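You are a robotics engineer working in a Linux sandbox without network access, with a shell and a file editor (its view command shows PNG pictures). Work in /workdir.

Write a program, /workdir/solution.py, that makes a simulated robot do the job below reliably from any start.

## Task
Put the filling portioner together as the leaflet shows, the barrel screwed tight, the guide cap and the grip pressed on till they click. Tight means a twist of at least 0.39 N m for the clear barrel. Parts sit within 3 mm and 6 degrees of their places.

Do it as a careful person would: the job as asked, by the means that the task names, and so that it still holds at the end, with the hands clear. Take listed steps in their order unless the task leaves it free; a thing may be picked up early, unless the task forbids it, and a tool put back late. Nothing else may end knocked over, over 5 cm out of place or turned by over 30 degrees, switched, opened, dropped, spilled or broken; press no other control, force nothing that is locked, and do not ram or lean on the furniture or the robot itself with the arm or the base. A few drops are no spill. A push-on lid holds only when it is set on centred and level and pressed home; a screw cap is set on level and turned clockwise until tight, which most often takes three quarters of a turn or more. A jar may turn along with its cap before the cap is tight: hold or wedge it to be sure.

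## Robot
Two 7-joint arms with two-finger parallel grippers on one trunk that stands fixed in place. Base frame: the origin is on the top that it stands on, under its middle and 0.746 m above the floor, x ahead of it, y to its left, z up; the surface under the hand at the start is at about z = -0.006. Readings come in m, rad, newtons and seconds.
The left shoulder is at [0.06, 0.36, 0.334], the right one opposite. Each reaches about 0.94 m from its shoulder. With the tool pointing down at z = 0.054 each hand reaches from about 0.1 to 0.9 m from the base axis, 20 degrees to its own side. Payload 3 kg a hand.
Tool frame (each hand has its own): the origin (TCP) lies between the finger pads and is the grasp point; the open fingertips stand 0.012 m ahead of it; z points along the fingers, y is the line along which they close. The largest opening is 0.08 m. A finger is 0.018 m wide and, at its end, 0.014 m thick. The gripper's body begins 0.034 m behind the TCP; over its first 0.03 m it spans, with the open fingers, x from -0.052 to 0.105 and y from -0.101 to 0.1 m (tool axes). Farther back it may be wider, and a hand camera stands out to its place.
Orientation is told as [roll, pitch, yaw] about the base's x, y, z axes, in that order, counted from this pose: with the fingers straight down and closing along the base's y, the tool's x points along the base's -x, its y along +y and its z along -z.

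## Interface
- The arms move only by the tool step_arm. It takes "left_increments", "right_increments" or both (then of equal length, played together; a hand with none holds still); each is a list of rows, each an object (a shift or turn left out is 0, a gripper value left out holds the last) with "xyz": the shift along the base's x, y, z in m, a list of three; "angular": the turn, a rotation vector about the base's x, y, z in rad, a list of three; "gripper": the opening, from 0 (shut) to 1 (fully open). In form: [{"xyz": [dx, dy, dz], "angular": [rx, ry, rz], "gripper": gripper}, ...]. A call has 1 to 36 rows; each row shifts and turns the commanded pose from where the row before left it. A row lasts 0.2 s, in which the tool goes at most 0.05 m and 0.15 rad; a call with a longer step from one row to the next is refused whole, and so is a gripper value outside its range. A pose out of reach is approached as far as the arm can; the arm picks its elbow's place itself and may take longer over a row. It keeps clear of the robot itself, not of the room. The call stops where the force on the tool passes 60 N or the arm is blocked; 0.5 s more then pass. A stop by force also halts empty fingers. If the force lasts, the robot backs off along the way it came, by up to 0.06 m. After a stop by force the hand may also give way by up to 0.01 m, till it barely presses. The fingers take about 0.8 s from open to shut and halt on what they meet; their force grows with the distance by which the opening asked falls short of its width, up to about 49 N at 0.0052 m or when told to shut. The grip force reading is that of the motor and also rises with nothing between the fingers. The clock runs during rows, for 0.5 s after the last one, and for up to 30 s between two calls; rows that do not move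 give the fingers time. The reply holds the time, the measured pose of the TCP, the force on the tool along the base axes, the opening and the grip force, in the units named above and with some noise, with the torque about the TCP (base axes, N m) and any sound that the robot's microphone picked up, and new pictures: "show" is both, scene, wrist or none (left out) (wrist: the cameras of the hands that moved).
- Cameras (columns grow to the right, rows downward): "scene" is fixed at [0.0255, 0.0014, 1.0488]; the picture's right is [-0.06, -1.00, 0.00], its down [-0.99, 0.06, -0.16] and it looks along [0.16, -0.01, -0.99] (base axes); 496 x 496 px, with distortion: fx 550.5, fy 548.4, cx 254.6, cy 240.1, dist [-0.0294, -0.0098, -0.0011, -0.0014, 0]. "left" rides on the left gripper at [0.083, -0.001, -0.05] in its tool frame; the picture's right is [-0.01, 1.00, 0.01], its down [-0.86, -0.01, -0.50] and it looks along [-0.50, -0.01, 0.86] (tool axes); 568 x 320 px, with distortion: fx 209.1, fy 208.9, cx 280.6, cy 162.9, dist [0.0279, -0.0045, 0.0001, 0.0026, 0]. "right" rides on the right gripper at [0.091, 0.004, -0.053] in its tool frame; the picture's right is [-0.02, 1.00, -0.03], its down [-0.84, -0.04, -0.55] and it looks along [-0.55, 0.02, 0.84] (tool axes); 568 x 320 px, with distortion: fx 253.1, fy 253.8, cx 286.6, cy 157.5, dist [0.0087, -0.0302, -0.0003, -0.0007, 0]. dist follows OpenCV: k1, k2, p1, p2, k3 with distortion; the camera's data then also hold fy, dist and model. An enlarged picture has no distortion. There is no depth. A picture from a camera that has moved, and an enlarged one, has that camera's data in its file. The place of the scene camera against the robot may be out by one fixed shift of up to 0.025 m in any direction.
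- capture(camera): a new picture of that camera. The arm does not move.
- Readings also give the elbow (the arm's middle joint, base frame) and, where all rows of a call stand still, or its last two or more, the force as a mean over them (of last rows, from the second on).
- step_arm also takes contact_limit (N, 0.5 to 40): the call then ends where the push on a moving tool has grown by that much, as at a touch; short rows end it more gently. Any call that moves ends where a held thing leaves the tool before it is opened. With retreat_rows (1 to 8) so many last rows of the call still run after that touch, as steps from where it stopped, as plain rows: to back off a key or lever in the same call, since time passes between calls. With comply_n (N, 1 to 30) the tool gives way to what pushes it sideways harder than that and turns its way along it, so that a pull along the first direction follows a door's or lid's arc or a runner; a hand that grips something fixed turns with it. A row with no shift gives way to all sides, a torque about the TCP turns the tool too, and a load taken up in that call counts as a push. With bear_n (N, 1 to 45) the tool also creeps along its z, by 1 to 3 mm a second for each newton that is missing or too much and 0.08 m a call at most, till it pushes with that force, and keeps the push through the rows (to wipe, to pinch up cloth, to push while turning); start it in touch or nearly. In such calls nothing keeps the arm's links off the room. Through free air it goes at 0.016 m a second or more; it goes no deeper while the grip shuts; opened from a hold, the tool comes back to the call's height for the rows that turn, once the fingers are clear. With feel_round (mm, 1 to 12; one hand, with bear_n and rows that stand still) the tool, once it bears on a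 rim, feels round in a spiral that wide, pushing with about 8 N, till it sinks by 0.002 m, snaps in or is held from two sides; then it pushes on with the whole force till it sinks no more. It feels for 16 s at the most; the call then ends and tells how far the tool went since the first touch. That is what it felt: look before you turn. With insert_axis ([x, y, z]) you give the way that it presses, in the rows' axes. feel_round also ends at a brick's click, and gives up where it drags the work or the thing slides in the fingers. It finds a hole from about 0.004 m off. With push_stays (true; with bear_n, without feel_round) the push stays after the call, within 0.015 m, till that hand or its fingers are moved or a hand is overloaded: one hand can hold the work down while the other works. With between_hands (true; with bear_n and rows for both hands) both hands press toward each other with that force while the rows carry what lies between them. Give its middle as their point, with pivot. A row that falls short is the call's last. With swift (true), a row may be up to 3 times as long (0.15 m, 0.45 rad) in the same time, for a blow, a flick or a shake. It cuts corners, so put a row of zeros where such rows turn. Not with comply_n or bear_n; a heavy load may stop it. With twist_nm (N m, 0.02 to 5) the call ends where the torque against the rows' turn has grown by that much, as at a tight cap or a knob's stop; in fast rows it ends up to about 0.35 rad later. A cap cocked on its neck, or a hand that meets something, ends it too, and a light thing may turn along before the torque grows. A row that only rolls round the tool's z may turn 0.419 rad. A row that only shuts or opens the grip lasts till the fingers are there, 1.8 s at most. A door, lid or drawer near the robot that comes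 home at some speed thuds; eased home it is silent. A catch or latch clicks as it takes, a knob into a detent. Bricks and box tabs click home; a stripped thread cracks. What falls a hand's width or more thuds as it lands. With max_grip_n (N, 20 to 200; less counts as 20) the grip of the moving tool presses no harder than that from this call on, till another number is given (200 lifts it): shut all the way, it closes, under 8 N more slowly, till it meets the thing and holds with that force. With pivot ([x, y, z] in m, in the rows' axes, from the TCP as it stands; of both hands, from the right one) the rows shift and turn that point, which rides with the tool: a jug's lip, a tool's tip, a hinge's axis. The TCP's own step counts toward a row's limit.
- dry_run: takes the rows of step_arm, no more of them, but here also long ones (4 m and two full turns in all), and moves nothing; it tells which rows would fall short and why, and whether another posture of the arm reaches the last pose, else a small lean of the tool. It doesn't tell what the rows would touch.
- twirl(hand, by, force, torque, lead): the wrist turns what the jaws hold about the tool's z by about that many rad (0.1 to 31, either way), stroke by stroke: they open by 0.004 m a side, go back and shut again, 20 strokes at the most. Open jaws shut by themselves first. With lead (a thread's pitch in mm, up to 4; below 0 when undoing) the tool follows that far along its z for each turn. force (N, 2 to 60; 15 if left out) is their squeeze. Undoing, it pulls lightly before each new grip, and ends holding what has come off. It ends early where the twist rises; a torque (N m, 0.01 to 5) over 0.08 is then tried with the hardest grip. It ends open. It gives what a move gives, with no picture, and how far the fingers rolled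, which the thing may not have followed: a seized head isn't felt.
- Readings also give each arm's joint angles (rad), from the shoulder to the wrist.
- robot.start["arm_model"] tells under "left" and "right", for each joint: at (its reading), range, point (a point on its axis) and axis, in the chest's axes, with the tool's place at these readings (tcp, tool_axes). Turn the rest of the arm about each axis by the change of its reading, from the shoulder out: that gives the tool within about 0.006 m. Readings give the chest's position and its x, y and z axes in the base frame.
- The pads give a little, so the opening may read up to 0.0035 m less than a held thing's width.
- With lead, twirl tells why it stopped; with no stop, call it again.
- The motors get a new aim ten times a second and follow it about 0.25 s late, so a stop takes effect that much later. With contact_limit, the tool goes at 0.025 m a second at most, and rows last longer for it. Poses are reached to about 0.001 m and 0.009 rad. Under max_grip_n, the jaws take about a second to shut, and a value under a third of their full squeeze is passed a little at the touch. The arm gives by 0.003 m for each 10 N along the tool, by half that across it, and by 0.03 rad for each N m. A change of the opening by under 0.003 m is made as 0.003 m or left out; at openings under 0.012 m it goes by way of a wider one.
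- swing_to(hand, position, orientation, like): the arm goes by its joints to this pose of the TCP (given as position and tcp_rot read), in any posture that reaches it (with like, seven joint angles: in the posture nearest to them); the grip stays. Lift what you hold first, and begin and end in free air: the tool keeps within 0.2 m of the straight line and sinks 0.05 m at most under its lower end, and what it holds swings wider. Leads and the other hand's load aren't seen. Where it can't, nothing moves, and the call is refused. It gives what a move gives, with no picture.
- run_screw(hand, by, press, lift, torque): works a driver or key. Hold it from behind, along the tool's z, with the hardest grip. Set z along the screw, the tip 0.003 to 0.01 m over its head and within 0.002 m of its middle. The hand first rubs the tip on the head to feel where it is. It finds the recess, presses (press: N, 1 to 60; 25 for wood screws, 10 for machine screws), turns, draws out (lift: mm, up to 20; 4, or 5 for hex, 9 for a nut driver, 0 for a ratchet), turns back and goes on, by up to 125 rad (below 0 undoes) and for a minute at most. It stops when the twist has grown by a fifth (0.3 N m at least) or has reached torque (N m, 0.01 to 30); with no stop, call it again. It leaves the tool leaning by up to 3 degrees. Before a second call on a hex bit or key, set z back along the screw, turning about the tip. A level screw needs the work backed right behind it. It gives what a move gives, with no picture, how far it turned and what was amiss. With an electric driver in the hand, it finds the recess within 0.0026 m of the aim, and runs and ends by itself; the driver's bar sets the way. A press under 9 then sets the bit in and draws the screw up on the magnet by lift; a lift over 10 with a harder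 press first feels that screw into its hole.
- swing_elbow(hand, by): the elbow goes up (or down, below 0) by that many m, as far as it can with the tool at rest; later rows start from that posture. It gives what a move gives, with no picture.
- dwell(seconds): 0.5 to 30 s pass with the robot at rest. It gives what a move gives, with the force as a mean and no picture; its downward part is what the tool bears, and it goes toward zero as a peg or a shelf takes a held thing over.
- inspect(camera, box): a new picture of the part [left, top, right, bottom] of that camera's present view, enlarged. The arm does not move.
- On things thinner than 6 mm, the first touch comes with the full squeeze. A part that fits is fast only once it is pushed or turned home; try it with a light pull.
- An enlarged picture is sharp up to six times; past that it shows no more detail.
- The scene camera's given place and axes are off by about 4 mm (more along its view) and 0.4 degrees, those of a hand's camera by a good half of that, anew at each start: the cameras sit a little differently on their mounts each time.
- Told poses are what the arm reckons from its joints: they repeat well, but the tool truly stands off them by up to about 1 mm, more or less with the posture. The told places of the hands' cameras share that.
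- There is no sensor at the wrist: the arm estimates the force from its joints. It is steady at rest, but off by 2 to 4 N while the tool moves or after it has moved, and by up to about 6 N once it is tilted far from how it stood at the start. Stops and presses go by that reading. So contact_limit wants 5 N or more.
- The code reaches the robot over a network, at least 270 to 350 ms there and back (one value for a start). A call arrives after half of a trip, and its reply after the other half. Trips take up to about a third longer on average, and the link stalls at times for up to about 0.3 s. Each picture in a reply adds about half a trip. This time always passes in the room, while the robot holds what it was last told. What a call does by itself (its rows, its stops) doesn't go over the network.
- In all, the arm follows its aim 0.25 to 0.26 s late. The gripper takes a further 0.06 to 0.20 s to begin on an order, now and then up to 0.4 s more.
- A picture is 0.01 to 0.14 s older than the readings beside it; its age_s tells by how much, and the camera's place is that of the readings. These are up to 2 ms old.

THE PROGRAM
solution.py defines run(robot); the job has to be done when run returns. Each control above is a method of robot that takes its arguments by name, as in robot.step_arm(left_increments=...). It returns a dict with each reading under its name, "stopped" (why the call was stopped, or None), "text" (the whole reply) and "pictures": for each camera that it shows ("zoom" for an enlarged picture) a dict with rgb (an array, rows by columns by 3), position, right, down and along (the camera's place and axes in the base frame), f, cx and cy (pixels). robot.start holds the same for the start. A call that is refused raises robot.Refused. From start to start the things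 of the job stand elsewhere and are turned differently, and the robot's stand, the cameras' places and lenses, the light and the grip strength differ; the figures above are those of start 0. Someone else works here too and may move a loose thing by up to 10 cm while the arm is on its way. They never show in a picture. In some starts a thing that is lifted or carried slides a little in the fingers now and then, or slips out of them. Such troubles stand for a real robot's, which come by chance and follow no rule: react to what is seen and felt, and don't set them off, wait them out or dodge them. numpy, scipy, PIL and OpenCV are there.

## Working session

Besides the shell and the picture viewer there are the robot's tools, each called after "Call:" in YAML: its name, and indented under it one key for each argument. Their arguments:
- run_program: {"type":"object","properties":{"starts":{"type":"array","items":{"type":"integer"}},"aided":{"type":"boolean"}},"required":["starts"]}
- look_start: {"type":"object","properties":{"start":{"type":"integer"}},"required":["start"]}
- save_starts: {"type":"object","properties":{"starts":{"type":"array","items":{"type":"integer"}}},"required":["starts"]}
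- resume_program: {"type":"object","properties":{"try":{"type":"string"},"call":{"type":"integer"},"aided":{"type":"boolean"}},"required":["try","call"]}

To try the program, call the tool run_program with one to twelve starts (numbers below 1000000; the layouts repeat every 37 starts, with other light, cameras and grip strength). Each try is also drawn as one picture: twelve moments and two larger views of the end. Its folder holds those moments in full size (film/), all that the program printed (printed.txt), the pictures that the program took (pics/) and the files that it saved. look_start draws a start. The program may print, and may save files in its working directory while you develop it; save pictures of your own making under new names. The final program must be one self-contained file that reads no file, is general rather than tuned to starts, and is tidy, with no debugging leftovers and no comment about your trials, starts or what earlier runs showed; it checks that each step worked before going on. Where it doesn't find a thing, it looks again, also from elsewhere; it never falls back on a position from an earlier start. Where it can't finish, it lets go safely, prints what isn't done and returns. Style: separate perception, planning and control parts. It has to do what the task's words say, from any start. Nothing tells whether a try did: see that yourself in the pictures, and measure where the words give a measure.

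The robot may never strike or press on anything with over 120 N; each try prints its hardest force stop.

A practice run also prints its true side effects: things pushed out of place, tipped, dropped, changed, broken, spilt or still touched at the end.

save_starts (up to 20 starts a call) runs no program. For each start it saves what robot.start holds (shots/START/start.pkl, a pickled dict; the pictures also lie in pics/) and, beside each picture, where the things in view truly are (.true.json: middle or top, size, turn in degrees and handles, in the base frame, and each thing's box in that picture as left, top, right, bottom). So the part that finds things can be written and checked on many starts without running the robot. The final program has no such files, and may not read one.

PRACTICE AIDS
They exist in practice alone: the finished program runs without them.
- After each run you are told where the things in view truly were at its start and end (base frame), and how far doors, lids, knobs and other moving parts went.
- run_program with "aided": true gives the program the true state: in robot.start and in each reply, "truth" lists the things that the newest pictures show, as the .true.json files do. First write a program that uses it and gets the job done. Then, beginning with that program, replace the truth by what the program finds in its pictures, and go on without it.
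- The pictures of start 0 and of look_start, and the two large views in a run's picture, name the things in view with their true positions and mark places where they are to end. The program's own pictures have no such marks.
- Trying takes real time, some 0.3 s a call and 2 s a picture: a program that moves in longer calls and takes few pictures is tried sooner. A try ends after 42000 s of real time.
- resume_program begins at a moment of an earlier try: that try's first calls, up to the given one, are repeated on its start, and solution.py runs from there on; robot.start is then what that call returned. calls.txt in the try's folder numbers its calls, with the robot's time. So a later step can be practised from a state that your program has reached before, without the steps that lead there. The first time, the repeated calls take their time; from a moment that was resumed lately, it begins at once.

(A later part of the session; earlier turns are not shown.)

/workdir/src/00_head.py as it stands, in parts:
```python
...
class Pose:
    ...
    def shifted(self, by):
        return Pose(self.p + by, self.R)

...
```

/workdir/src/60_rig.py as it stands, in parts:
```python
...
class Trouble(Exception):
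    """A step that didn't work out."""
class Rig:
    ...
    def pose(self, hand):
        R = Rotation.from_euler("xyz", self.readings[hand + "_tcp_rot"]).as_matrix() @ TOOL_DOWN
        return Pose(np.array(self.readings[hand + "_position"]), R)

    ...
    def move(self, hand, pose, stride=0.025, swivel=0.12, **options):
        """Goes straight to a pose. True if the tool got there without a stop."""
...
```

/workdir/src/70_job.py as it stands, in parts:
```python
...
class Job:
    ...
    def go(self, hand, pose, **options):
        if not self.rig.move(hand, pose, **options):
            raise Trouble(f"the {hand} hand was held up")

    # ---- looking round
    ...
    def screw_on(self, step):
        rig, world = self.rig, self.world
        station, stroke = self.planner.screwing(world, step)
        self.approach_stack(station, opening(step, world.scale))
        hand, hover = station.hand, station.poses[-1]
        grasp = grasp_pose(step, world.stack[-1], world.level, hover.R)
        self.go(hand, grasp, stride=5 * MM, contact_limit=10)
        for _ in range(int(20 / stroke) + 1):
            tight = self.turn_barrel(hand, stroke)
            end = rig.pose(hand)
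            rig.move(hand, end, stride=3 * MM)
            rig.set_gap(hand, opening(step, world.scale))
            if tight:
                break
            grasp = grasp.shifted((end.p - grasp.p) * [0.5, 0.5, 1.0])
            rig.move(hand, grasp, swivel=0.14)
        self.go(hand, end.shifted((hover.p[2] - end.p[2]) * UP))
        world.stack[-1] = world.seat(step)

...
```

```bash
cd /workdir && cat dev/tail.py dev/build.py dev/x1.py dev/lg.sh dev/lib.py dev/t_plan.py dev/diag.py dev/t_map.py
```

```text
import pickle, time, traceback, os
from PIL import Image
np.set_printoptions(precision=2,suppress=True,linewidth=220)
_L=open('log.txt','w'); _N=[0,0]; _T={}
def _overlay(view,bodies,screens):
    im=np.ascontiguousarray(view.rgb).copy()
    for b,(pts,n,w) in zip(bodies,visible_edges(view,bodies,screens)):
        for (u,v),ww in zip(view.project(b.outward(pts)),w): cv2.circle(im,(int(round(u)),int(round(v))),1,(255,255,0) if ww==1 else (0,255,255),-1)
    return im
def _plain(x):
    if isinstance(x,Shape): return ('$shape',x.name)
    if isinstance(x,(Pose,Body,View,Station,World,Surroundings,Arm,Fit,Step)): return ('$obj',type(x).__name__,_plain({k:v for k,v in x.__dict__.items() if k!='field'}))
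    if isinstance(x,dict): return ('$dict',[(_plain(k),_plain(v)) for k,v in x.items()])
    if isinstance(x,(list,set)): return ('$seq',type(x).__name__,[_plain(v) for v in x])
    return x
exec(open('/workdir/dev/unplain.py').read())
def LOG(*a):
    if a[0]=='measure':
        _,n,fit,views,found,load=a; v=views[-1]; name='m%03d_%s'%(_N[0],n.replace(' ','_'))
        Image.fromarray(_overlay(v,found,[load.moved(v.tool)] if load else [])).save(name+'.jpg',quality=90)
        pickle.dump(_plain([v,found,load,dict(_T)]),open(name+'.pkl','wb'))
        b=found[-1]; t=_T.get(b.shape.name)
        a=('measure',n,fit.values*1000,'+-',fit.errors*1000,'sup %.2f scale %.4f'%(fit.support,b.scale),'bottom %.1f'%(b.bottom*1000),'ERR',(b.middle-t['centre'])*1000 if t else '',t.get('tilt') if t else '')
    print('  #',*a,file=_L,flush=True)
def MARK(job):
    if _N[1]==_N[0]: return
    _N[1]=_N[0]; LOG('MARK',_N[0],[b.shape.name for b in job.world.stack[-1:]],'level %.1f scale %.4f cpu %.0f'%(job.world.level*1000,job.world.scale,time.process_time()))
    for b in job.world.stack[-1:]:
        for n in {b.shape.name,'portioner stand'}:
            if n in _T: LOG('TRUTH',n,[v for k,v in _T[n].items() if k not in('name','box','size')])
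    rig={k:v for k,v in job.rig.__dict__.items() if k not in('robot','readings')}
    pickle.dump(_plain([rig,{k:v for k,v in job.__dict__.items() if k not in('rig','planner')},{k:v for k,v in job.rig.readings.items() if k!='pictures'}]),open('state%d.pkl'%_N[0],'wb'))
class Spy:
    def __init__(s,robot): s.r=robot; s.start=robot.start; s.Refused=robot.Refused; s.note(robot.start)
    def note(s,r):
        for t in r.get('truth') or []: _T[t['name']]=t
    def __getattr__(s,name):
        def call(**k):
            h=k.get('hand') or k.get('camera') or ('left' if 'left_increments' in k else 'right')
            try: r=getattr(s.r,name)(**k)
            except s.r.Refused as e:
                print(_N[0],name,h,'REFUSED',str(e)[:90],file=_L,flush=True); raise
            _N[0]+=1; s.note(r)
            if name=='capture': pickle.dump({**r['pictures'][h],'truth':dict(_T)},open('c%03d_%s.pkl'%(_N[0],h),'wb'))
            if h+'_position' in r:
                ex=[l[:150] for l in r['text'].split('\n') if l and not l.startswith(('left_','right_','chest','t:','head pan','hardest press','stops so far','stopped')) and 'joints allow' not in l]
                o={a:b for a,b in k.items() if a not in('hand','position','orientation','like','left_increments','right_increments')}
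                if name=='swing_to': o='dq %.2f'%abs(np.array(r[h+'_joint angles'])-k['like']).max()
                print(_N[0],name[:5],h[0],r['t'],o or '',np.array(r[h+'_position'])*1000,np.array(r[h+'_tcp_rot']),'F',r[h+'_ft_force'],'T',r[h+'_torque'][2],'gap %.1f'%(r[h+'_finger_gap']*1000),r[h+'_gripper_force'],'q',np.round(r[h+'_joint angles'],1),*ex,(r['stopped'] or '')[:130],file=_L,flush=True)
            return r
        return call
def run(robot):
    spy=Spy(robot)
    if RESUME:
        rig,rest,readings=_unplain(pickle.load(open('/workdir/runs/%s/state%d.pkl'%RESUME,'rb'))); _N[0]=RESUME[1]
        job=Job.__new__(Job); job.rig=Rig.__new__(Rig); job.rig.__dict__.update(rig,robot=spy,readings=readings); job.__dict__.update(rest); job.planner=Planner(job.rig.arms,job.rig.mounts)
    else: job=Job(spy)
    try: (EXPERIMENT or Job.work)(job)
    except Exception as e:
        LOG(traceback.format_exc()); print('EXC',repr(e))
# usage: build.py [-r RUN CALL] [-e file]
import sys,glob
a=sys.argv[1:]; s=''.join(open(f).read() for f in sorted(glob.glob('/workdir/src/*.py')))
s+='\nRESUME=%r\nEXPERIMENT=None\n'%((a[a.index('-r')+1],int(a[a.index('-r')+2])) if '-r' in a else None,)
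s+=open('/workdir/dev/tail.py').read()
if '-e' in a: s+=open(a[a.index('-e')+1]).read()
compile(s,'s','exec'); open('/workdir/solution.py','w').write(s)
def EXPERIMENT(job):
    job.world.stack[-1]=job.world.seat(STEPS[3],0.008)
    job.screw_on(STEPS[3]); job.work()
sed -e 's/ q \[[^]]*\]//' -e "s/{'max_grip_n': 200.0} //" -e 's/ +- \[[^]]*\]//' -e 's/ (\(left\|right\) hand)//' -e 's/; the commanded.*//' -e 's/step_ //' -e 's/  */ /g' -e 's/the force on the tool changed by as much as was asked/touch/' -e 's/the torque grew by the amount asked/twist/' "$@"
import glob,pickle,json,time,sys
for _f in sorted(glob.glob('/workdir/src/*.py')): exec(compile(open(_f).read(),_f,'exec'))
from PIL import Image
np.set_printoptions(precision=3,suppress=True,linewidth=200)
def loadview(f):
    p=pickle.load(open(f,'rb')); v=View.of(p)
    if 'tcp' in p: v=replace(v,tool=Pose(p['tcp'],p['R']),gap=p['gap'])
    return v,p
def overlay(view,bodies,screens=(),k=2,crop=True,size=None):
    im=cv2.resize(np.ascontiguousarray(view.rgb),None,fx=k,fy=k,interpolation=cv2.INTER_CUBIC); al=[]
    for b,(pts,n,w) in zip(bodies,visible_edges(view,bodies,screens)):
        uv=(view.project(b.outward(pts))+0.5)*k-0.5; al.append(uv)
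        for (u,v),ww in zip(uv,w): cv2.circle(im,(int(round(u)),int(round(v))),1,(255,255,0) if ww==1 else (0,255,255),-1)
    al=np.concatenate(al)
    if crop and len(al):
        c=(al.min(0)+al.max(0))/2; r=(al.max(0)-al.min(0)).max()/2+10
        im=cv2.getRectSubPix(im,(int(2*r),int(2*r)),tuple(float(round(x)) for x in c))
    if size: im=cv2.resize(im,(size,size),interpolation=cv2.INTER_AREA)
    return im
def sheet(ims,cols,out='/workdir/tmp/a.png'):
    h=max(i.shape[0] for i in ims);w=max(i.shape[1] for i in ims);rows=-(-len(ims)//cols)
    G=np.zeros((rows*h,cols*w,3),np.uint8)
    for k,i in enumerate(ims): G[k//cols*h:k//cols*h+i.shape[0],k%cols*w:k%cols*w+i.shape[1]]=i
    Image.fromarray(G).save(out)
DEBUG=[]
RUNS=[f'/workdir/runs/007_start{s}' for s in range(12)]+[f'/workdir/runs/016_start{s}' for s in (13,14,17,19,24,31,32,35)]
def survey(r): return [loadview(f'{r}/v_{h}{k}.pkl')[0] for h in HANDS for k in range(5)], json.load(open(r+'/truth.json'))
def tname(s): return 'portioner stand' if s is STAND else s.name
exec(open('/workdir/dev/lib.py').read())
SH={s.name:s for s in (STAND,*PARTS)}
def load(s):
    B,S=pickle.load(open(f'data/world{s}.pkl','rb')); w=World(); w.surroundings.__dict__.update(S)
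    w.loose={SH[n]:Body(SH[n],Pose(p,R),sc) for n,(p,R,sc) in B.items()}; w.scale=w.loose[CAP].scale
    w.stack=[replace(w.loose.pop(STAND),scale=w.scale)]
    d=pickle.load(open(f'shots/{s}/start.pkl','rb')); chest=Pose(np.array(d['chest position']),np.array(d['chest axes']).T)
    A={h:Arm(d['arm_model'][h],chest) for h in HANDS}
    M={h:A[h].pose(d['arm_model'][h]['at']).inverse()@View.of(d['pictures'][h]).camera for h in HANDS}
    return w,Planner(A,M)
def lean(st): return np.arcsin(st.poses[0].R[2,0])
if __name__=='__main__':
  for s in sys.argv[1:] or [r.split('start')[1] for r in RUNS]:
    w,P=load(s); t0=time.time(); out=[]; tr=0
    for step in STEPS:
        o=step.shape.name.split()[-1][:3]+':'
        for k in range(4):
            b=w.loose[step.shape]; T=P.next_transfer(w,step,b)
            if T is None: o+='NONE'+str(b.middle[:2]); break
            h=T.pick.hand
            t1=time.time()
            r1=plan_route(P.space(w,h,0.08),PARKED,T.pick.posture)
            r2=plan_route(P.space(w,h,0.05,b.moved(T.pick.poses[0].inverse()),without=step.shape),T.pick.posture,T.place.posture)
            tr+=time.time()-t1
            o+=h[0].upper()+('%.1f,%.1f'%(lean(T.pick),lean(T.place)) if abs(lean(T.pick))+abs(lean(T.place))>0.01 else '')+('(%.1f)'%T.cost if T.cost>1 else '')
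            o+=''.join('!NOROUTE' if r is None else '+'*(len(r)-1) for r in (r1,r2))
            w.loose[step.shape]=T.target
            if T.target.pose.p[2]>0.04: break
        del w.loose[step.shape]; w.stack.append(w.seat(step))
        if step.shape is BARREL:
            st,stroke=P.screwing(w,step); o+=' scr%.1f'%stroke+('(%.1f)'%st.cost if st else '')
        if step.shape in (CAP,GRIP) and P.pressing(w,0.016) is None: o+=' NOPRESS'
        out.append(o)
    print(s,'%.0fs/%.0f'%(time.time()-t0,tr),*out,flush=True)
__name__='x'; exec(open('/workdir/dev/t_plan.py').read())
def why(sp,q=None,pose=None):
    F=sp.figure
    if q is not None: c=F.centres([q]); r=F.radii; names=[f'L{l+1}' for l in F.link]
    else: c=pose.outward(F.on_tool[:,:3])[None]; r=F.on_tool[:,3]; names=['']*len(r)
    n=len(F.on_tool); names[-n:]=(['hand']*5+['back','cam','brk']+['palm']*7+['jaw']*n)[:n]
    D={'wall':sp.surroundings.to_walls(c),'clut':sp.surroundings.to_clutter(c),'fixed':sp._to_balls(c,sp.fixed)-.004,'own':sp._to_balls(c,sp.own)-.004,'table':c[...,2]-sp.surroundings.level+.003}
    D['own'][:,:-n]=1
    for b in sp.bodies: D[b.shape.name]=b.distance(c)
    for b in sp.work: d=b.distance(c); d[:,-F.jaw_count:]=1; D['W'+b.shape.name]=d
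    o=sorted((round(float((d[0]-1.1*r-.003).min())*1000),k,names[(d[0]-1.1*r).argmin()]) for k,d in D.items())
    return [x for x in o if x[0]<15 and x[1:]!=('table','jaw')]
def pickdiag(s,shape,upto=None,top=4):
    w,P=load(s); step=[x for x in STEPS if x.shape is shape][0]
    for x in STEPS[:STEPS.index(step)]: del w.loose[x.shape]; w.stack.append(w.seat(x))
    b=w.loose[shape]; print('---',s,shape.name,b.middle,b.axis); res=[]
    for h in HANDS:
        sp=P.space(w,h,opening(step,b.scale),work=[b],without=shape)
        for g in P._grasps(b):
            for R in g:
                pose=grasp_pose(step,b,w.surroundings.level,R); Q=sp.arm.postures(pose,0.05); Q=Q[sp.arm.slack(Q).min(1)>0.08]
                if len(Q)==0: continue
                rm=sp.room(Q); rm=np.where(rm[0]>0,rm[1],np.minimum(*rm)); res.append((rm.max(),h,round(np.arctan2(-R[0,1],R[1,1]),2),round(np.arcsin(R[2,0]),2),sp,Q[rm.argmax()]))
    for r in sorted(res,key=lambda r:-r[0])[:top]: print('%.0f'%(r[0]*1000),*r[1:4],why(r[4],r[5]),r[5].round(1))
exec(open('/workdir/dev/lib.py').read())
import os
ims=[]
for r in RUNS:
    s=r.split('start')[1]
    vs,T=survey(r); O=[Overview(v) for v in vs]; z0=T['portioner stand']['foot_top_z'][0]
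    F=find_things([STAND],O,-0.004,1.0); sc=F[STAND].scale/1.025
    F.update(find_things(PARTS,O,-0.004,sc,F.values()))
    bad=[x.name for x in PARTS if x not in F or np.linalg.norm(F[x].middle[:2]-T[x.name]['centre'][:2])>0.012]
    t=time.time(); S=Surroundings(O,-0.004,list(F.values())); print(s,bad,'%.1f'%(time.time()-t),end=' ')
    B=T['drying block']; print(B['size'],B.get('tilt'),'true h %.3f'%(B['foot_top_z'][1]-z0),'map %.3f'%S.heights[tuple(np.round((B['centre'][:2]-S.CORNER)/S.CELL).astype(int))], 'area %.4f'%((lambda L:(L==L[tuple(np.round((B['centre'][:2]-S.CORNER)/S.CELL).astype(int))]).sum())(ndimage.label(S.heights>0)[0])*36e-6))
    pickle.dump(({k.name:(b.pose.p,b.pose.R,b.scale) for k,b in F.items()},S.__dict__),open(f'data/world{s}.pkl','wb'))
    im=cv2.applyColorMap(np.uint8(np.sqrt(S.heights/0.32)*255),cv2.COLORMAP_TURBO)[...,::-1].copy(); im[S.heights==0]=40; im[S.to_walls(S.places)<0]=128
    ims.append(np.ascontiguousarray(im[::-1,::-1]))
sheet(ims,4)
```

```bash
cd /workdir && python3 - <<'E'
import re
s=open('src/70_job.py').read()
s=s.replace('''        if not self.rig.move(hand, pose, **options):
            raise Trouble(f"the {hand} hand was held up")
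''','''        for _ in range(2):
            if self.rig.move(hand, pose, **options):
                return
            if self.rig.readings["stopped"]:
                break
        raise Trouble(f"the {hand} hand was held up")
''')
s=s.replace('''            grasp = grasp.shifted((end.p - grasp.p) * [0.5, 0.5, 1.0])
''','''            grasp = grasp.shifted((end.p - grasp.p) * [0.5, 0.5, 1.0])
            rig.aims[hand] = rig.pose(hand)
''')
open('src/70_job.py','w').write(s)
E
python3 dev/build.py -r 018_start31 134 -e dev/x1.py
```

```text
(no output)
```

Call:
resume_program:
  try: "018_start31"
  call: 134
  aided: true

```text
start 31: the program ran to its end; ended at 569 s after 168 calls; force stops 0; side effects: none; picture: runs/022_start31/film.png
truly, at the start (base frame, m): portioner stand middle [0.31, 0.113, 0.035], turned -3.0 degrees; red valve middle [0.355, 0.297, 0.003], turned 29.0 degrees; white seal ring middle [0.623, 0.543, -0.002], turned 148.0 degrees; piston middle [0.458, 0.127, 0.046], turned 179.0 degrees; blue piston ring middle [0.161, 0.131, -0.002], turned -118.0 degrees; brass portion sleeve middle [0.42, 0.288, 0.003], turned 176.0 degrees; clear barrel middle [0.408, 0.438, 0.021], turned 44.0 degrees; black guide cap middle [0.152, 0.005, 0.002], turned 30.0 degrees; red piston grip middle [0.249, 0.274, 0.009], turned 1.0 degrees; portioner leaflet middle [0.604, 0.185, 0.124], turned -91.0 degrees; drying block middle [0.277, 0.404, 0.01], turned -100.0 degrees
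truly, at the end (base frame, m): portioner stand middle [0.31, 0.113, 0.035], turned -3.0 degrees; piston middle [0.31, 0.104, 0.151], turned -138.0 degrees; blue piston ring middle [0.31, 0.103, 0.11], turned -177.0 degrees; brass portion sleeve middle [0.31, 0.103, 0.181], turned -169.0 degrees; clear barrel middle [0.31, 0.103, 0.115], turned 0.0 degrees; black guide cap middle [0.31, 0.103, 0.164], turned 45.0 degrees; red piston grip middle [0.31, 0.104, 0.207], turned -59.0 degrees; portioner leaflet middle [0.604, 0.185, 0.124], turned -91.0 degrees; drying block middle [0.277, 0.404, 0.01], turned -100.0 degrees
```

```bash
cd /workdir && sh dev/lg.sh runs/022_start31/log.txt | sed -n '28,200p' | cut -c1-190
```

```text
162 r 338.1 [309.4 102.9 140. ] [ 0. -0. 1.] F [-0.3, -0.1, 3.5] T -0.02 gap 48.2 57.2 
163 r 340.0 [309.4 102.9 139.9] [ 0. -0. 1.] F [0.0, 0.1, 1.0] T -0.06 gap 64.4 0.0 
164 r 344.5 [309.2 102.5 139.2] [-0. -0. -2.87] F [0.3, 0.2, 0.0] T -0.12 gap 64.4 0.1 
165 r 346.8 [309.1 103.1 139.2] [-0. 0. -2.88] F [-1.8, 3.6, 0.8] T -0.19 gap 48.6 56.9 
166 r 348.2 {'bear_n': 22} [309.1 103.1 139.2] [-0. 0. -2.9] F [-6.3, -4.2, 21.4] T -0.15 gap 48.6 57.1 
167 r 355.4 {'bear_n': 22, 'twist_nm': 0.4} [310.5 104.5 138. ] [-0. -0. 1.26] F [-1.4, 0.0, 0.7] T -0.41 gap 48.6 57.2 stopped in row 32: twist
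168 r 356.9 {'bear_n': 35} [310.5 104.5 137.9] [-0. -0. 1.25] F [-7.7, -15.0, 38.3] T 0.41 gap 48.6 57.1 
169 r 358.4 {'bear_n': 35} [310.6 104.6 137.8] [-0. -0.01 1.21] F [-7.7, -14.0, 37.6] T 0.27 gap 48.6 57.0 
170 r 359.9 {'bear_n': 35} [310.6 104.7 137.7] [-0. -0.01 1.18] F [-5.1, -13.2, 32.0] T 0.48 gap 48.6 57.4 
171 r 361.4 {'bear_n': 35} [311.1 105.2 137.5] [-0.01 -0.01 1.14] F [-4.5, -11.4, 33.1] T 0.76 gap 48.6 57.1 
172 r 363.1 [311. 105.3 137.3] [-0.01 -0.01 1.14] F [-1.6, -3.8, 8.4] T -0.61 gap 48.6 57.0 
173 r 365.3 [310.8 105.3 137.3] [-0.01 -0.01 1.14] F [-0.4, -0.8, 0.9] T -0.05 gap 64.4 0.0 
174 r 367.2 [310.5 104.4 254.8] [-0.01 -0.01 1.14] F [0.4, 0.8, -1.5] T -0.15 gap 64.4 0.0 
175 r 368.3 [311.6 106.3 259. ] [-0.01 -0.01 1.14] F [0.2, -0.4, -0.9] T -0.1 gap 64.4 0.1 
 # MARK 175 ['clear barrel'] level -5.7 scale 0.9733 cpu 1
 # TRUTH clear barrel [[0.31, 0.103, 0.115], 0.0, 0, [0.066, 0.164]]
 # TRUTH portioner stand [[0.31, 0.113, 0.035], -3.0, 0, [-0.006, 0.076]]
176 swing r 371.2 dq 0.04 [460.3 127.9 191. ] [ 0. 0. -0.26] F [-1.2, -1.1, 1.1] T 0.0 gap 64.4 0.1 
177 r 372.8 [460.1 127.9 191.1] [ 0. 0. -0.26] F [-1.2, -1.3, 1.2] T -0.01 gap 25.6 0.0 
 # measure piston [-2.1 -1.59 0.48 3.33 -0. ] sup 0.89 scale 0.9765 bottom -5.4 ERR [ 0.06 -0.92 0.81] 0
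179 r 374.9 [458. 125.7 121.6] [ 0. 0. -0.26] F [1.2, 0.6, 1.1] T -0.02 gap 25.6 0.1 
 # measure piston [ 0.04 -0.02 -0.42 3.91 0. ] sup 0.89 scale 0.9803 bottom -6.1 ERR [ 0.1 -0.95 0.4 ] 0
181 r 378.0 {'contact_limit': 10} [458.4 125.8 86.6] [ 0. 0. -0.26] F [0.9, 0.9, 1.8] T -0.03 gap 25.6 0.1 
182 r 379.5 [458.4 125.8 86.6] [ 0. 0. -0.26] F [0.9, 0.9, 1.9] T -0.03 gap 9.7 57.2 
 # gap -0.0001033336464890764 [ 0. -0. 0.09]
183 r 381.4 [459.7 127.3 190.8] [ 0. 0. -0.26] F [1.7, -0.4, -1.5] T -0.11 gap 9.7 57.0 
184 swing r 383.3 dq 0.07 [310.7 103.9 327.6] [-0. -0. 0.52] F [2.3, 1.8, -0.6] T -0.15 gap 9.7 57.1 
 # measure held piston [-0.19 -0.39 -0.34 2.87 -3.49] sup 0.84 scale 0.9803 bottom 235.1 ERR [ 0.53 -0.74 0.58] 0
 # measure clear barrel [ 0.24 -1.37 -0.61 -1.4 -0. ] sup 0.84 scale 0.9739 bottom 65.8 ERR [ 1.05 -0.15 -0.5 ] 0
187 r 386.1 [310.6 103.3 267.6] [-0. -0. 0.52] F [0.1, 0.2, -0.5] T -0.07 gap 9.7 57.2 
 # measure clear barrel [ 0.04 0.12 -0.73 1.79 -0. ] sup 0.74 scale 0.9756 bottom 65.0 ERR [ 1.09 -0.02 -1.23] 0
189 r 388.4 [311.2 103.5 259.1] [-0. -0. 0.52] F [0.4, 0.8, 1.1] T -0.07 gap 9.7 57.0 
190 r 395.2 {'contact_limit': 8} [311. 103.9 191. ] [-0. 0. 0.52] F [-0.4, 0.1, 2.5] T -0.06 gap 9.7 57.0 stopped in row 30: touch
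 # SEATED piston [-0.08 0.57 1.56] 2.5
191 r 396.6 [311. 103.8 191. ] [-0. -0. 0.52] F [0.0, 0.5, 1.6] T -0.08 gap 25.6 0.0 
192 r 398.6 [311.1 103.3 327.8] [-0. -0. 0.52] F [-0.5, 1.3, -0.5] T -0.12 gap 25.6 0.0 
 # MARK 193 ['piston'] level -5.8 scale 0.9753 cpu 2
 # TRUTH piston [[0.31, 0.104, 0.151], -138.0, 0, [0.098, 0.203]]
 # TRUTH portioner stand [[0.31, 0.113, 0.035], -3.0, 0, [-0.006, 0.076]]
194 swing r 401.6 dq 0.15 [237.9 138.1 223.9] [ 0.01 -0. 1.34] F [1.3, -0.2, 0.6] T -0.01 gap 25.6 0.1 
195 swing r 403.5 dq 0.01 [160.6 129. 114.6] [-0. -0. 2.09] F [0.8, 0.2, 1.8] T -0.07 gap 25.6 0.1 
196 r 404.9 [160.8 129.2 114.8] [-0. -0.01 2.09] F [0.9, 0.1, 1.8] T -0.07 gap 54.7 0.1 
 # measure blue piston ring [ 2.25 1.96 0.05 0.31 -0. ] sup 0.93 scale 0.9756 bottom -5.8 ERR [1.93 0.67 0.61] 0
198 r 407.1 [163.5 131.6 44.2] [0. 0. 2.09] F [0.1, 0.0, 1.5] T -0.07 gap 54.7 0.1 
 # measure blue piston ring [-0.24 -0.07 -0.12 0.39 -0. ] sup 0.93 scale 0.9759 bottom -5.9 ERR [1.7 0.61 0.49] 0
200 r 410.3 {'contact_limit': 10} [163.3 131.5 9.6] [ 0. -0. 2.09] F [0.5, 0.8, 2.1] T 0.05 gap 54.7 0.1 
201 r 412.7 {'max_grip_n': 20.0} [163.2 131.4 9.3] [ 0. -0. 2.09] F [0.5, 0.9, 1.9] T 0.05 gap 38.5 16.6 
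 # gap -0.0005375759677595307 [-0. 0. 0.02]
202 r 414.5 [161.4 129.5 114.6] [ 0. -0. 2.09] F [-0.7, 0.8, -1.0] T -0.18 gap 38.5 16.4 
203 swing r 416.2 dq 0.11 [248. 132.9 226.5] [ 0.01 -0. 1.52] F [-0.7, 1.2, 0.2] T -0.22 gap 38.5 16.0 
204 swing r 417.8 dq 0.19 [310.9 102.9 289.4] [-0. -0. 1.05] F [-1.3, 0.7, 0.0] T -0.19 gap 38.5 16.2 
 # measure held blue piston ring [-0.77 -0.52 -0.12 -2.47 -1.09] sup 0.94 scale 0.9759 bottom 274.2 ERR [ 0.02 -0.08 0.67] 0
 # measure piston [-0.19 -0.04 -0.42 -0.56 0. ] sup 0.76 scale 0.9749 bottom 98.1 ERR [ 0.9 -1.06 -0.71] 0
207 r 420.7 [310.6 102. 229.3] [-0. -0. 1.05] F [0.9, 1.9, 1.3] T -0.08 gap 38.5 16.2 
 # measure piston [-0.03 0.01 0.2 -1.86 0. ] sup 0.78 scale 0.9731 bottom 98.4 ERR [ 0.87 -1.05 -0.51] 0
209 r 422.8 [310.5 101.8 222.7] [-0. -0. 1.05] F [1.0, 0.0, 1.1] T 0.0 gap 38.5 16.4 
210 r 427.9 {'contact_limit': 8} [309.7 102.1 176.6] [-0. -0. 1.05] F [1.1, 0.6, 3.0] T -0.11 gap 38.5 16.4 stopped in row 21: touch
 # SEATED blue piston ring [-0.47 0.12 1.2 ] 3.0
211 r 429.5 [309.7 102.1 176.5] [-0. -0. 1.05] F [1.1, 1.1, 2.8] T -0.12 gap 54.7 0.0 
212 r 431.5 [309.8 101.6 289.3] [-0. -0. 1.05] F [-0.1, 0.9, -1.9] T -0.1 gap 54.7 0.0 
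 # MARK 213 ['blue piston ring'] level -5.8 scale 0.9754 cpu 4
 # TRUTH blue piston ring [[0.31, 0.103, 0.11], -177.0, 0, [0.105, 0.116]]
 # TRUTH portioner stand [[0.31, 0.113, 0.035], -3.0, 0, [-0.006, 0.076]]
214 swing r 434.9 dq 0.03 [151.2 4. 118.4] [ 0. -0.01 0.79] F [1.3, 0.7, 1.5] T -0.05 gap 54.7 0.0 
215 r 436.2 [150.7 3.6 118.6] [ 0. -0. 0.79] F [1.2, 1.0, 0.9] T -0.08 gap 71.6 0.2 
 # measure black guide cap [ 1.58 -0.02 0.49 2.86 0. ] sup 0.97 scale 0.9782 bottom -5.4 ERR [ 0.68 -1.06 0.44] 0
217 r 438.4 [152.4 3.6 48.1] [ 0. -0. 0.79] F [0.1, -0.1, 1.3] T -0.1 gap 71.6 0.1 
 # measure black guide cap [ 0.07 0.14 -0.26 -0.46 0. ] sup 0.90 scale 0.9778 bottom -5.6 ERR [ 0.75 -0.92 0.18] 0
219 r 441.6 {'contact_limit': 10} [152.9 4. 13.6] [ 0. -0. 0.79] F [-0.3, -0.1, 1.6] T -0.05 gap 71.6 0.0 
220 r 443.4 [152.9 3.9 13.9] [ 0. -0. 0.79] F [-0.5, 0.9, 1.7] T -0.11 gap 53.3 56.2 
 # gap -0.0024343947767986457 [0. 0. 0.02]
221 r 445.3 [151.2 4. 119.3] [0. 0. 0.79] F [0.7, 0.0, -0.7] T -0.25 gap 53.3 56.8 
222 swing r 447.0 dq 0.02 [238.2 81.9 222.1] [ 0. -0.01 0.93] F [-0.4, 0.1, -0.4] T -0.1 gap 53.3 56.8 
223 swing r 448.5 dq 0.05 [311. 102.8 293.5] [0. 0. 1.04] F [-0.3, 0.1, -0.2] T -0.15 gap 53.3 56.6 
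 # measure held black guide cap [-0.55 0.25 -0.35 -3.8 0.58] sup 0.97 scale 0.9778 bottom 273.7 ERR [ 0.86 -0.26 0.6 ] 0
 # measure piston [ 0.18 -0.13 -0.28 -0.38 -0. ] sup 0.75 scale 0.9757 bottom 98.4 ERR [ 1.05 -1.17 -0.4 ] 0
226 r 451.4 [310.6 102.9 234.6] [0. 0. 1.05] F [0.9, 0.5, 1.7] T 0.0 gap 53.3 56.6 
 # measure piston [-0.13 0.25 0.1 -1.61 -0. ] sup 0.74 scale 0.9742 bottom 98.6 ERR [ 0.93 -0.92 -0.3 ] 0
228 r 453.5 [310.6 102.5 227.2] [0. 0. 1.05] F [0.4, -0.1, 0.8] T -0.06 gap 53.3 57.2 
229 r 458.8 {'contact_limit': 8} [310.1 103.3 177.9] [0. 0. 1.05] F [-0.8, -1.0, 2.5] T -0.14 gap 53.3 56.6 stopped in row 22: touch
 # SEATED black guide cap [-0.24 0.54 2.06] 2.5
230 r 460.3 [310.3 103. 177.9] [0. 0. 1.05] F [-0.6, 0.4, 0.6] T -0.16 gap 71.3 0.0 
231 r 462.3 [310.2 102.7 293.8] [0. 0. 1.05] F [0.1, -0.2, -0.3] T -0.23 gap 71.3 0.1 
 # MARK 232 ['black guide cap'] level -5.8 scale 0.9761 cpu 6
 # TRUTH portioner stand [[0.31, 0.113, 0.035], -3.0, 0, [-0.006, 0.076]]
 # TRUTH black guide cap [[0.31, 0.103, 0.166], 45.0, 0, [0.158, 0.174]]
233 r 464.6 [310.1 102.3 293.6] [0. 0. 1.05] F [0.6, 0.3, -0.2] T -0.08 gap 18.4 0.0 
 # measure black guide cap [-0.03 -0.39 2.32 2.89 0. ] sup 0.90 scale 0.9770 bottom 158.3 ERR [ 0.9 -0.31 0.16] 0
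235 r 466.8 [310.8 102.8 228.8] [0. 0. 1.05] F [0.2, 0.7, 2.3] T -0.1 gap 18.4 0.1 
 # measure black guide cap [ 0. 0.04 -0.05 0.58 0. ] sup 0.81 scale 0.9776 bottom 158.3 ERR [ 0.9 -0.27 0.11] 0
237 r 468.8 [310.8 102.6 220.7] [0. 0. 1.05] F [-0.3, 0.3, 1.6] T -0.06 gap 18.4 0.1 
238 r 473.2 {'contact_limit': 8} [310.9 102.4 185.7] [0. 0. 1.05] F [0.2, 0.1, 1.6] T -0.09 gap 18.4 0.0 stopped in row 17: touch
 # TOUCH [ 0. -0.33 -0.23]
239 r 474.5 [310.8 102.5 185.5] [ 0. -0. 1.05] F [-0.6, -0.6, 7.4] T -0.17 gap 18.4 0.1 
240 r 475.8 [310.8 102.5 185.5] [ 0. -0. 1.05] F [-0.5, -0.9, 11.2] T -0.16 gap 18.4 0.2 
241 r 477.0 [310.7 102.6 184.8] [0. 0. 1.05] F [-3.0, -5.4, 17.3] T -0.06 gap 18.4 0.1 heard: snap 
242 r 478.3 [310.7 102.6 184.8] [0. 0. 1.05] F [-3.7, -7.0, 22.7] T -0.06 gap 18.4 0.2 
243 r 479.6 [310.7 102.6 184.8] [0. 0. 1.05] F [-5.2, -9.7, 29.5] T -0.05 gap 18.4 0.0 
244 r 480.9 [310.7 102.7 184.8] [0. 0. 1.05] F [-6.0, -11.1, 33.7] T -0.04 gap 18.4 0.0 
245 r 482.2 [310.8 102.7 184.8] [0. 0. 1.05] F [-7.3, -14.0, 40.6] T -0.03 gap 18.4 0.1 
246 r 483.5 [310.8 102.7 184.7] [ 0. -0. 1.05] F [-8.9, -16.3, 47.6] T -0.03 gap 18.4 0.0 
247 r 485.3 [310.1 102.5 286.2] [0. 0. 1.05] F [0.4, 0.1, 0.2] T -0.24 gap 18.4 0.1 
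 # MARK 248 ['black guide cap'] level -5.8 scale 0.9761 cpu 6
 # TRUTH portioner stand [[0.31, 0.113, 0.035], -3.0, 0, [-0.006, 0.076]]
 # TRUTH black guide cap [[0.31, 0.103, 0.164], 45.0, 0, [0.157, 0.172]]
249 swing r 488.6 dq 0.00 [420.6 286.2 113.6] [-0. 0. 0.26] F [0.5, -0.8, 0.6] T -0.03 gap 18.4 0.0 
250 r 490.1 [420.5 286.2 113.8] [0. 0. 0.26] F [0.6, -0.6, 0.7] T -0.04 gap 37.4 0.1 
 # measure brass portion sleeve [0.7 0.25 0.2 1.14 0. ] sup 0.76 scale 0.9772 bottom -5.6 ERR [ 1.08 -1. 0.19] 0
252 r 492.3 [420.6 287.1 44.7] [0. 0. 0.26] F [0.4, 0.6, 1.5] T -0.11 gap 37.4 0.2 
 # measure brass portion sleeve [ 0.12 0.07 -0.31 3.5 0. ] sup 0.79 scale 0.9806 bottom -5.9 ERR [ 1.2 -0.93 -0.12] 0
254 r 495.5 {'contact_limit': 10} [420.7 287.5 9.3] [0. 0. 0.26] F [-0.6, 1.4, 2.5] T -0.06 gap 37.4 0.0 
255 r 497.0 [420.7 287.5 9.4] [0. 0. 0.26] F [-0.5, 1.6, 2.3] T -0.06 gap 20.2 57.4 
 # gap -0.0013741147096453833 [-0. -0. 0.02]
256 r 498.9 [419.9 286.2 113.7] [-0. 0. 0.26] F [-0.3, 1.3, -0.5] T -0.12 gap 20.2 56.9 
257 swing r 501.4 dq 0.04 [310.5 102.7 292.2] [ 0. -0. 0.52] F [0.3, 0.6, -0.5] T -0.05 gap 20.2 56.5 
 # measure held brass portion sleeve [ 0.51 -0.25 -0.26 -0.14 0.24] sup 1.00 scale 0.9806 bottom 277.0 ERR [ 0.92 -0.89 0.82] 0
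 # measure black guide cap [-0.47 -0.1 0.44 0.55 -0. ] sup 0.85 scale 0.9779 bottom 156.8 ERR [ 0.43 -0.36 0.67] 0
260 r 504.3 [310.8 102.8 230.9] [ 0. -0. 0.52] F [0.1, -0.3, 1.6] T -0.16 gap 20.2 57.1 
 # measure black guide cap [ 0.06 0.12 -0.29 2.5 0. ] sup 0.84 scale 0.9804 bottom 156.5 ERR [ 0.49 -0.25 0.39] 0
262 r 506.6 [310.6 103.1 223.8] [ 0. -0. 0.52] F [0.0, 1.1, 1.7] T -0.05 gap 20.2 57.2 
263 r 511.1 {'contact_limit': 8} [310.6 103.4 187.8] [ 0. -0. 0.52] F [0.2, 0.5, 1.8] T -0.06 gap 20.2 56.6 stopped in row 17: touch
 # SEATED brass portion sleeve [0.12 0.35 0.47] 1.8
264 r 512.4 [310.6 103.4 187.7] [ 0. -0. 0.52] F [0.2, 0.6, 1.6] T -0.06 gap 37.4 0.0 
265 r 514.3 [310.1 103.1 292.6] [ 0. -0. 0.52] F [-0.3, -0.5, 0.0] T -0.11 gap 37.4 0.1 
 # MARK 266 ['brass portion sleeve'] level -5.8 scale 0.9774 cpu 8
 # TRUTH portioner stand [[0.31, 0.113, 0.035], -3.0, 0, [-0.006, 0.076]]
 # TRUTH brass portion sleeve [[0.31, 0.103, 0.181], -169.0, 0, [0.172, 0.19]]
267 swing r 518.1 dq 0.01 [246.5 272.6 123.8] [-0. 0. 1.57] F [0.3, -1.5, 1.0] T -0.15 gap 37.4 0.1 
268 r 519.4 [246.2 272.6 123.9] [-0. 0. 1.57] F [-0.1, -1.2, 1.9] T -0.17 gap 53.3 0.1 
 # measure red piston grip [3.7 0.87 0.3 1.76 0. ] sup 1.00 scale 0.9791 bottom -5.6 ERR [ 1.34 -0.25 1.11] 0
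270 r 521.5 [250.2 273.6 54.3] [-0. 0. 1.57] F [-0.2, 0.1, 0.8] T 0.01 gap 53.3 0.0 
 # measure red piston grip [-0.18 0.12 -0.3 1.75 0. ] sup 1.00 scale 0.9808 bottom -5.9 ERR [ 1.16 -0.12 0.81] 0
272 r 524.7 {'contact_limit': 10} [250.3 273.5 19.2] [-0. 0. 1.57] F [0.5, 0.6, 1.2] T -0.03 gap 53.3 0.1 
273 r 526.7 [250.4 273.5 19.2] [-0. 0. 1.57] F [0.5, 0.5, 1.3] T -0.03 gap 36.0 57.3 
 # gap -0.0012707778230708136 [-0. 0. 0.03]
274 r 528.6 [246.7 272.7 124. ] [0. 0. 1.57] F [-0.5, 0.2, -0.2] T -0.24 gap 36.0 57.3 
275 swing r 530.9 dq 0.08 [310.4 102.4 300.1] [0. 0. 0.52] F [-0.1, 0.8, 0.5] T -0.24 gap 36.0 57.4 
 # measure held red piston grip [-0.75 0.06 -0.27 -9.48 -3.35] sup 0.94 scale 0.9808 bottom 274.8 ERR [0.64 0.06 0.61] 1
 # measure brass portion sleeve [ 0.12 0.13 0.54 0.64 -0. ] sup 0.87 scale 0.9790 bottom 172.7 ERR [ 0.6 -0.12 0.56] 0
278 r 533.9 [309.7 101.9 240.9] [0. 0.01 0.52] F [-0.2, 0.3, 1.2] T -0.1 gap 36.0 57.0 
 # measure brass portion sleeve [ 0.27 0.07 -0.66 4.4 0. ] sup 0.84 scale 0.9833 bottom 172.0 ERR [ 0.87 -0.05 -0.1 ] 0
280 r 536.2 [309.8 102. 232.9] [-0. 0.01 0.52] F [0.6, 1.1, 1.9] T -0.05 gap 36.0 57.3 
281 r 539.1 {'contact_limit': 8} [310.3 102.9 218.2] [-0. 0.01 0.52] F [0.4, -0.4, 1.4] T -0.24 gap 36.0 56.8 stopped in row 10: touch
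 # SEATED red piston grip [0.55 0.26 2.32] 1.4
282 r 540.5 [310.2 102.9 218.2] [-0. 0.01 0.52] F [0.0, -0.5, 1.3] T -0.24 gap 52.9 0.0 
283 r 542.1 [309.3 102.3 300.9] [-0. 0.02 0.52] F [-0.3, 0.0, -0.9] T -0.21 gap 52.9 0.2 
 # MARK 284 ['red piston grip'] level -5.8 scale 0.9783 cpu 10
 # TRUTH portioner stand [[0.31, 0.113, 0.035], -3.0, 0, [-0.006, 0.076]]
 # TRUTH red piston grip [[0.31, 0.103, 0.209], -59.0, 0, [0.193, 0.224]]
285 swing r 544.0 dq 0.10 [310.6 103.5 338.8] [0. 0.01 0.52] F [0.7, -0.3, -0.5] T -0.13 gap 52.9 0.0 
286 r 545.7 [310.5 103.2 339.2] [0. 0.01 0.52] F [1.3, 0.3, -0.3] T -0.15 gap 0.0 43.1 
 # measure red piston grip [-0.11 -0.26 2.12 2.44 0. ] sup 0.90 scale 0.9857 bottom 192.8 ERR [ 0.76 -0.32 -0.42] 0
288 r 548.0 [310.6 103. 279.2] [0. 0.01 0.52] F [-0.2, 0.3, 1.4] T -0.08 gap 0.0 44.4 
 # measure red piston grip [ 0.04 -0.09 -0.05 2.67 -0. ] sup 0.85 scale 0.9883 bottom 192.7 ERR [ 0.8 -0.4 -0.46] 0
290 r 550.1 [310.9 102.8 271.2] [0. 0.01 0.52] F [-0.3, 0.2, 1.6] T -0.05 gap 0.0 43.1 
291 r 554.1 {'contact_limit': 8} [310.8 102.7 236.6] [0. 0.01 0.52] F [0.3, 0.7, 1.7] T -0.09 gap 0.0 43.8 stopped in row 16: touch
 # TOUCH [-0. 0.1 0.25]
292 r 555.4 [311.3 103.1 236.5] [0. 0. 0.52] F [-0.6, -0.6, 7.3] T -0.08 gap 0.0 43.7 
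293 r 556.8 [311.2 103.3 236.5] [0. 0. 0.52] F [-1.6, -2.5, 11.1] T -0.03 gap 0.0 43.5 
294 r 558.2 [311.1 103.3 236.4] [ 0. -0. 0.52] F [-1.4, -3.1, 17.0] T -0.03 gap 0.0 44.0 
295 r 559.4 [311. 103.4 236.3] [ 0. -0. 0.52] F [-2.4, -4.6, 21.4] T -0.03 gap 0.0 44.3 
296 r 560.8 [311.1 103.5 236.3] [ 0. -0. 0.52] F [-5.1, -5.8, 27.8] T -0.03 gap 0.0 43.3 
297 r 562.1 [310.6 103.6 235.2] [ 0. -0. 0.52] F [-4.6, -8.7, 31.3] T -0.08 gap 0.0 43.3 heard: snap 
298 r 563.4 [310.7 103.5 235.2] [ 0. -0. 0.52] F [-6.7, -8.8, 36.9] T -0.09 gap 0.0 44.1 
299 r 564.7 [310.7 103.6 235.2] [ 0.01 -0. 0.52] F [-8.0, -11.1, 43.2] T -0.09 gap 0.0 43.8 
300 r 566.0 [310.7 103.7 235.2] [ 0.01 -0. 0.52] F [-8.9, -12.5, 47.5] T -0.09 gap 0.0 44.0 
301 r 567.8 [310.2 102.4 336.5] [-0. -0.01 0.52] F [0.3, 0.5, 0.1] T -0.18 gap 0.0 44.0 
 # MARK 302 ['red piston grip'] level -5.8 scale 0.9783 cpu 11
 # TRUTH portioner stand [[0.31, 0.113, 0.035], -3.0, 0, [-0.006, 0.076]]
 # TRUTH red piston grip [[0.31, 0.104, 0.207], -59.0, 0, [0.192, 0.223]]
```

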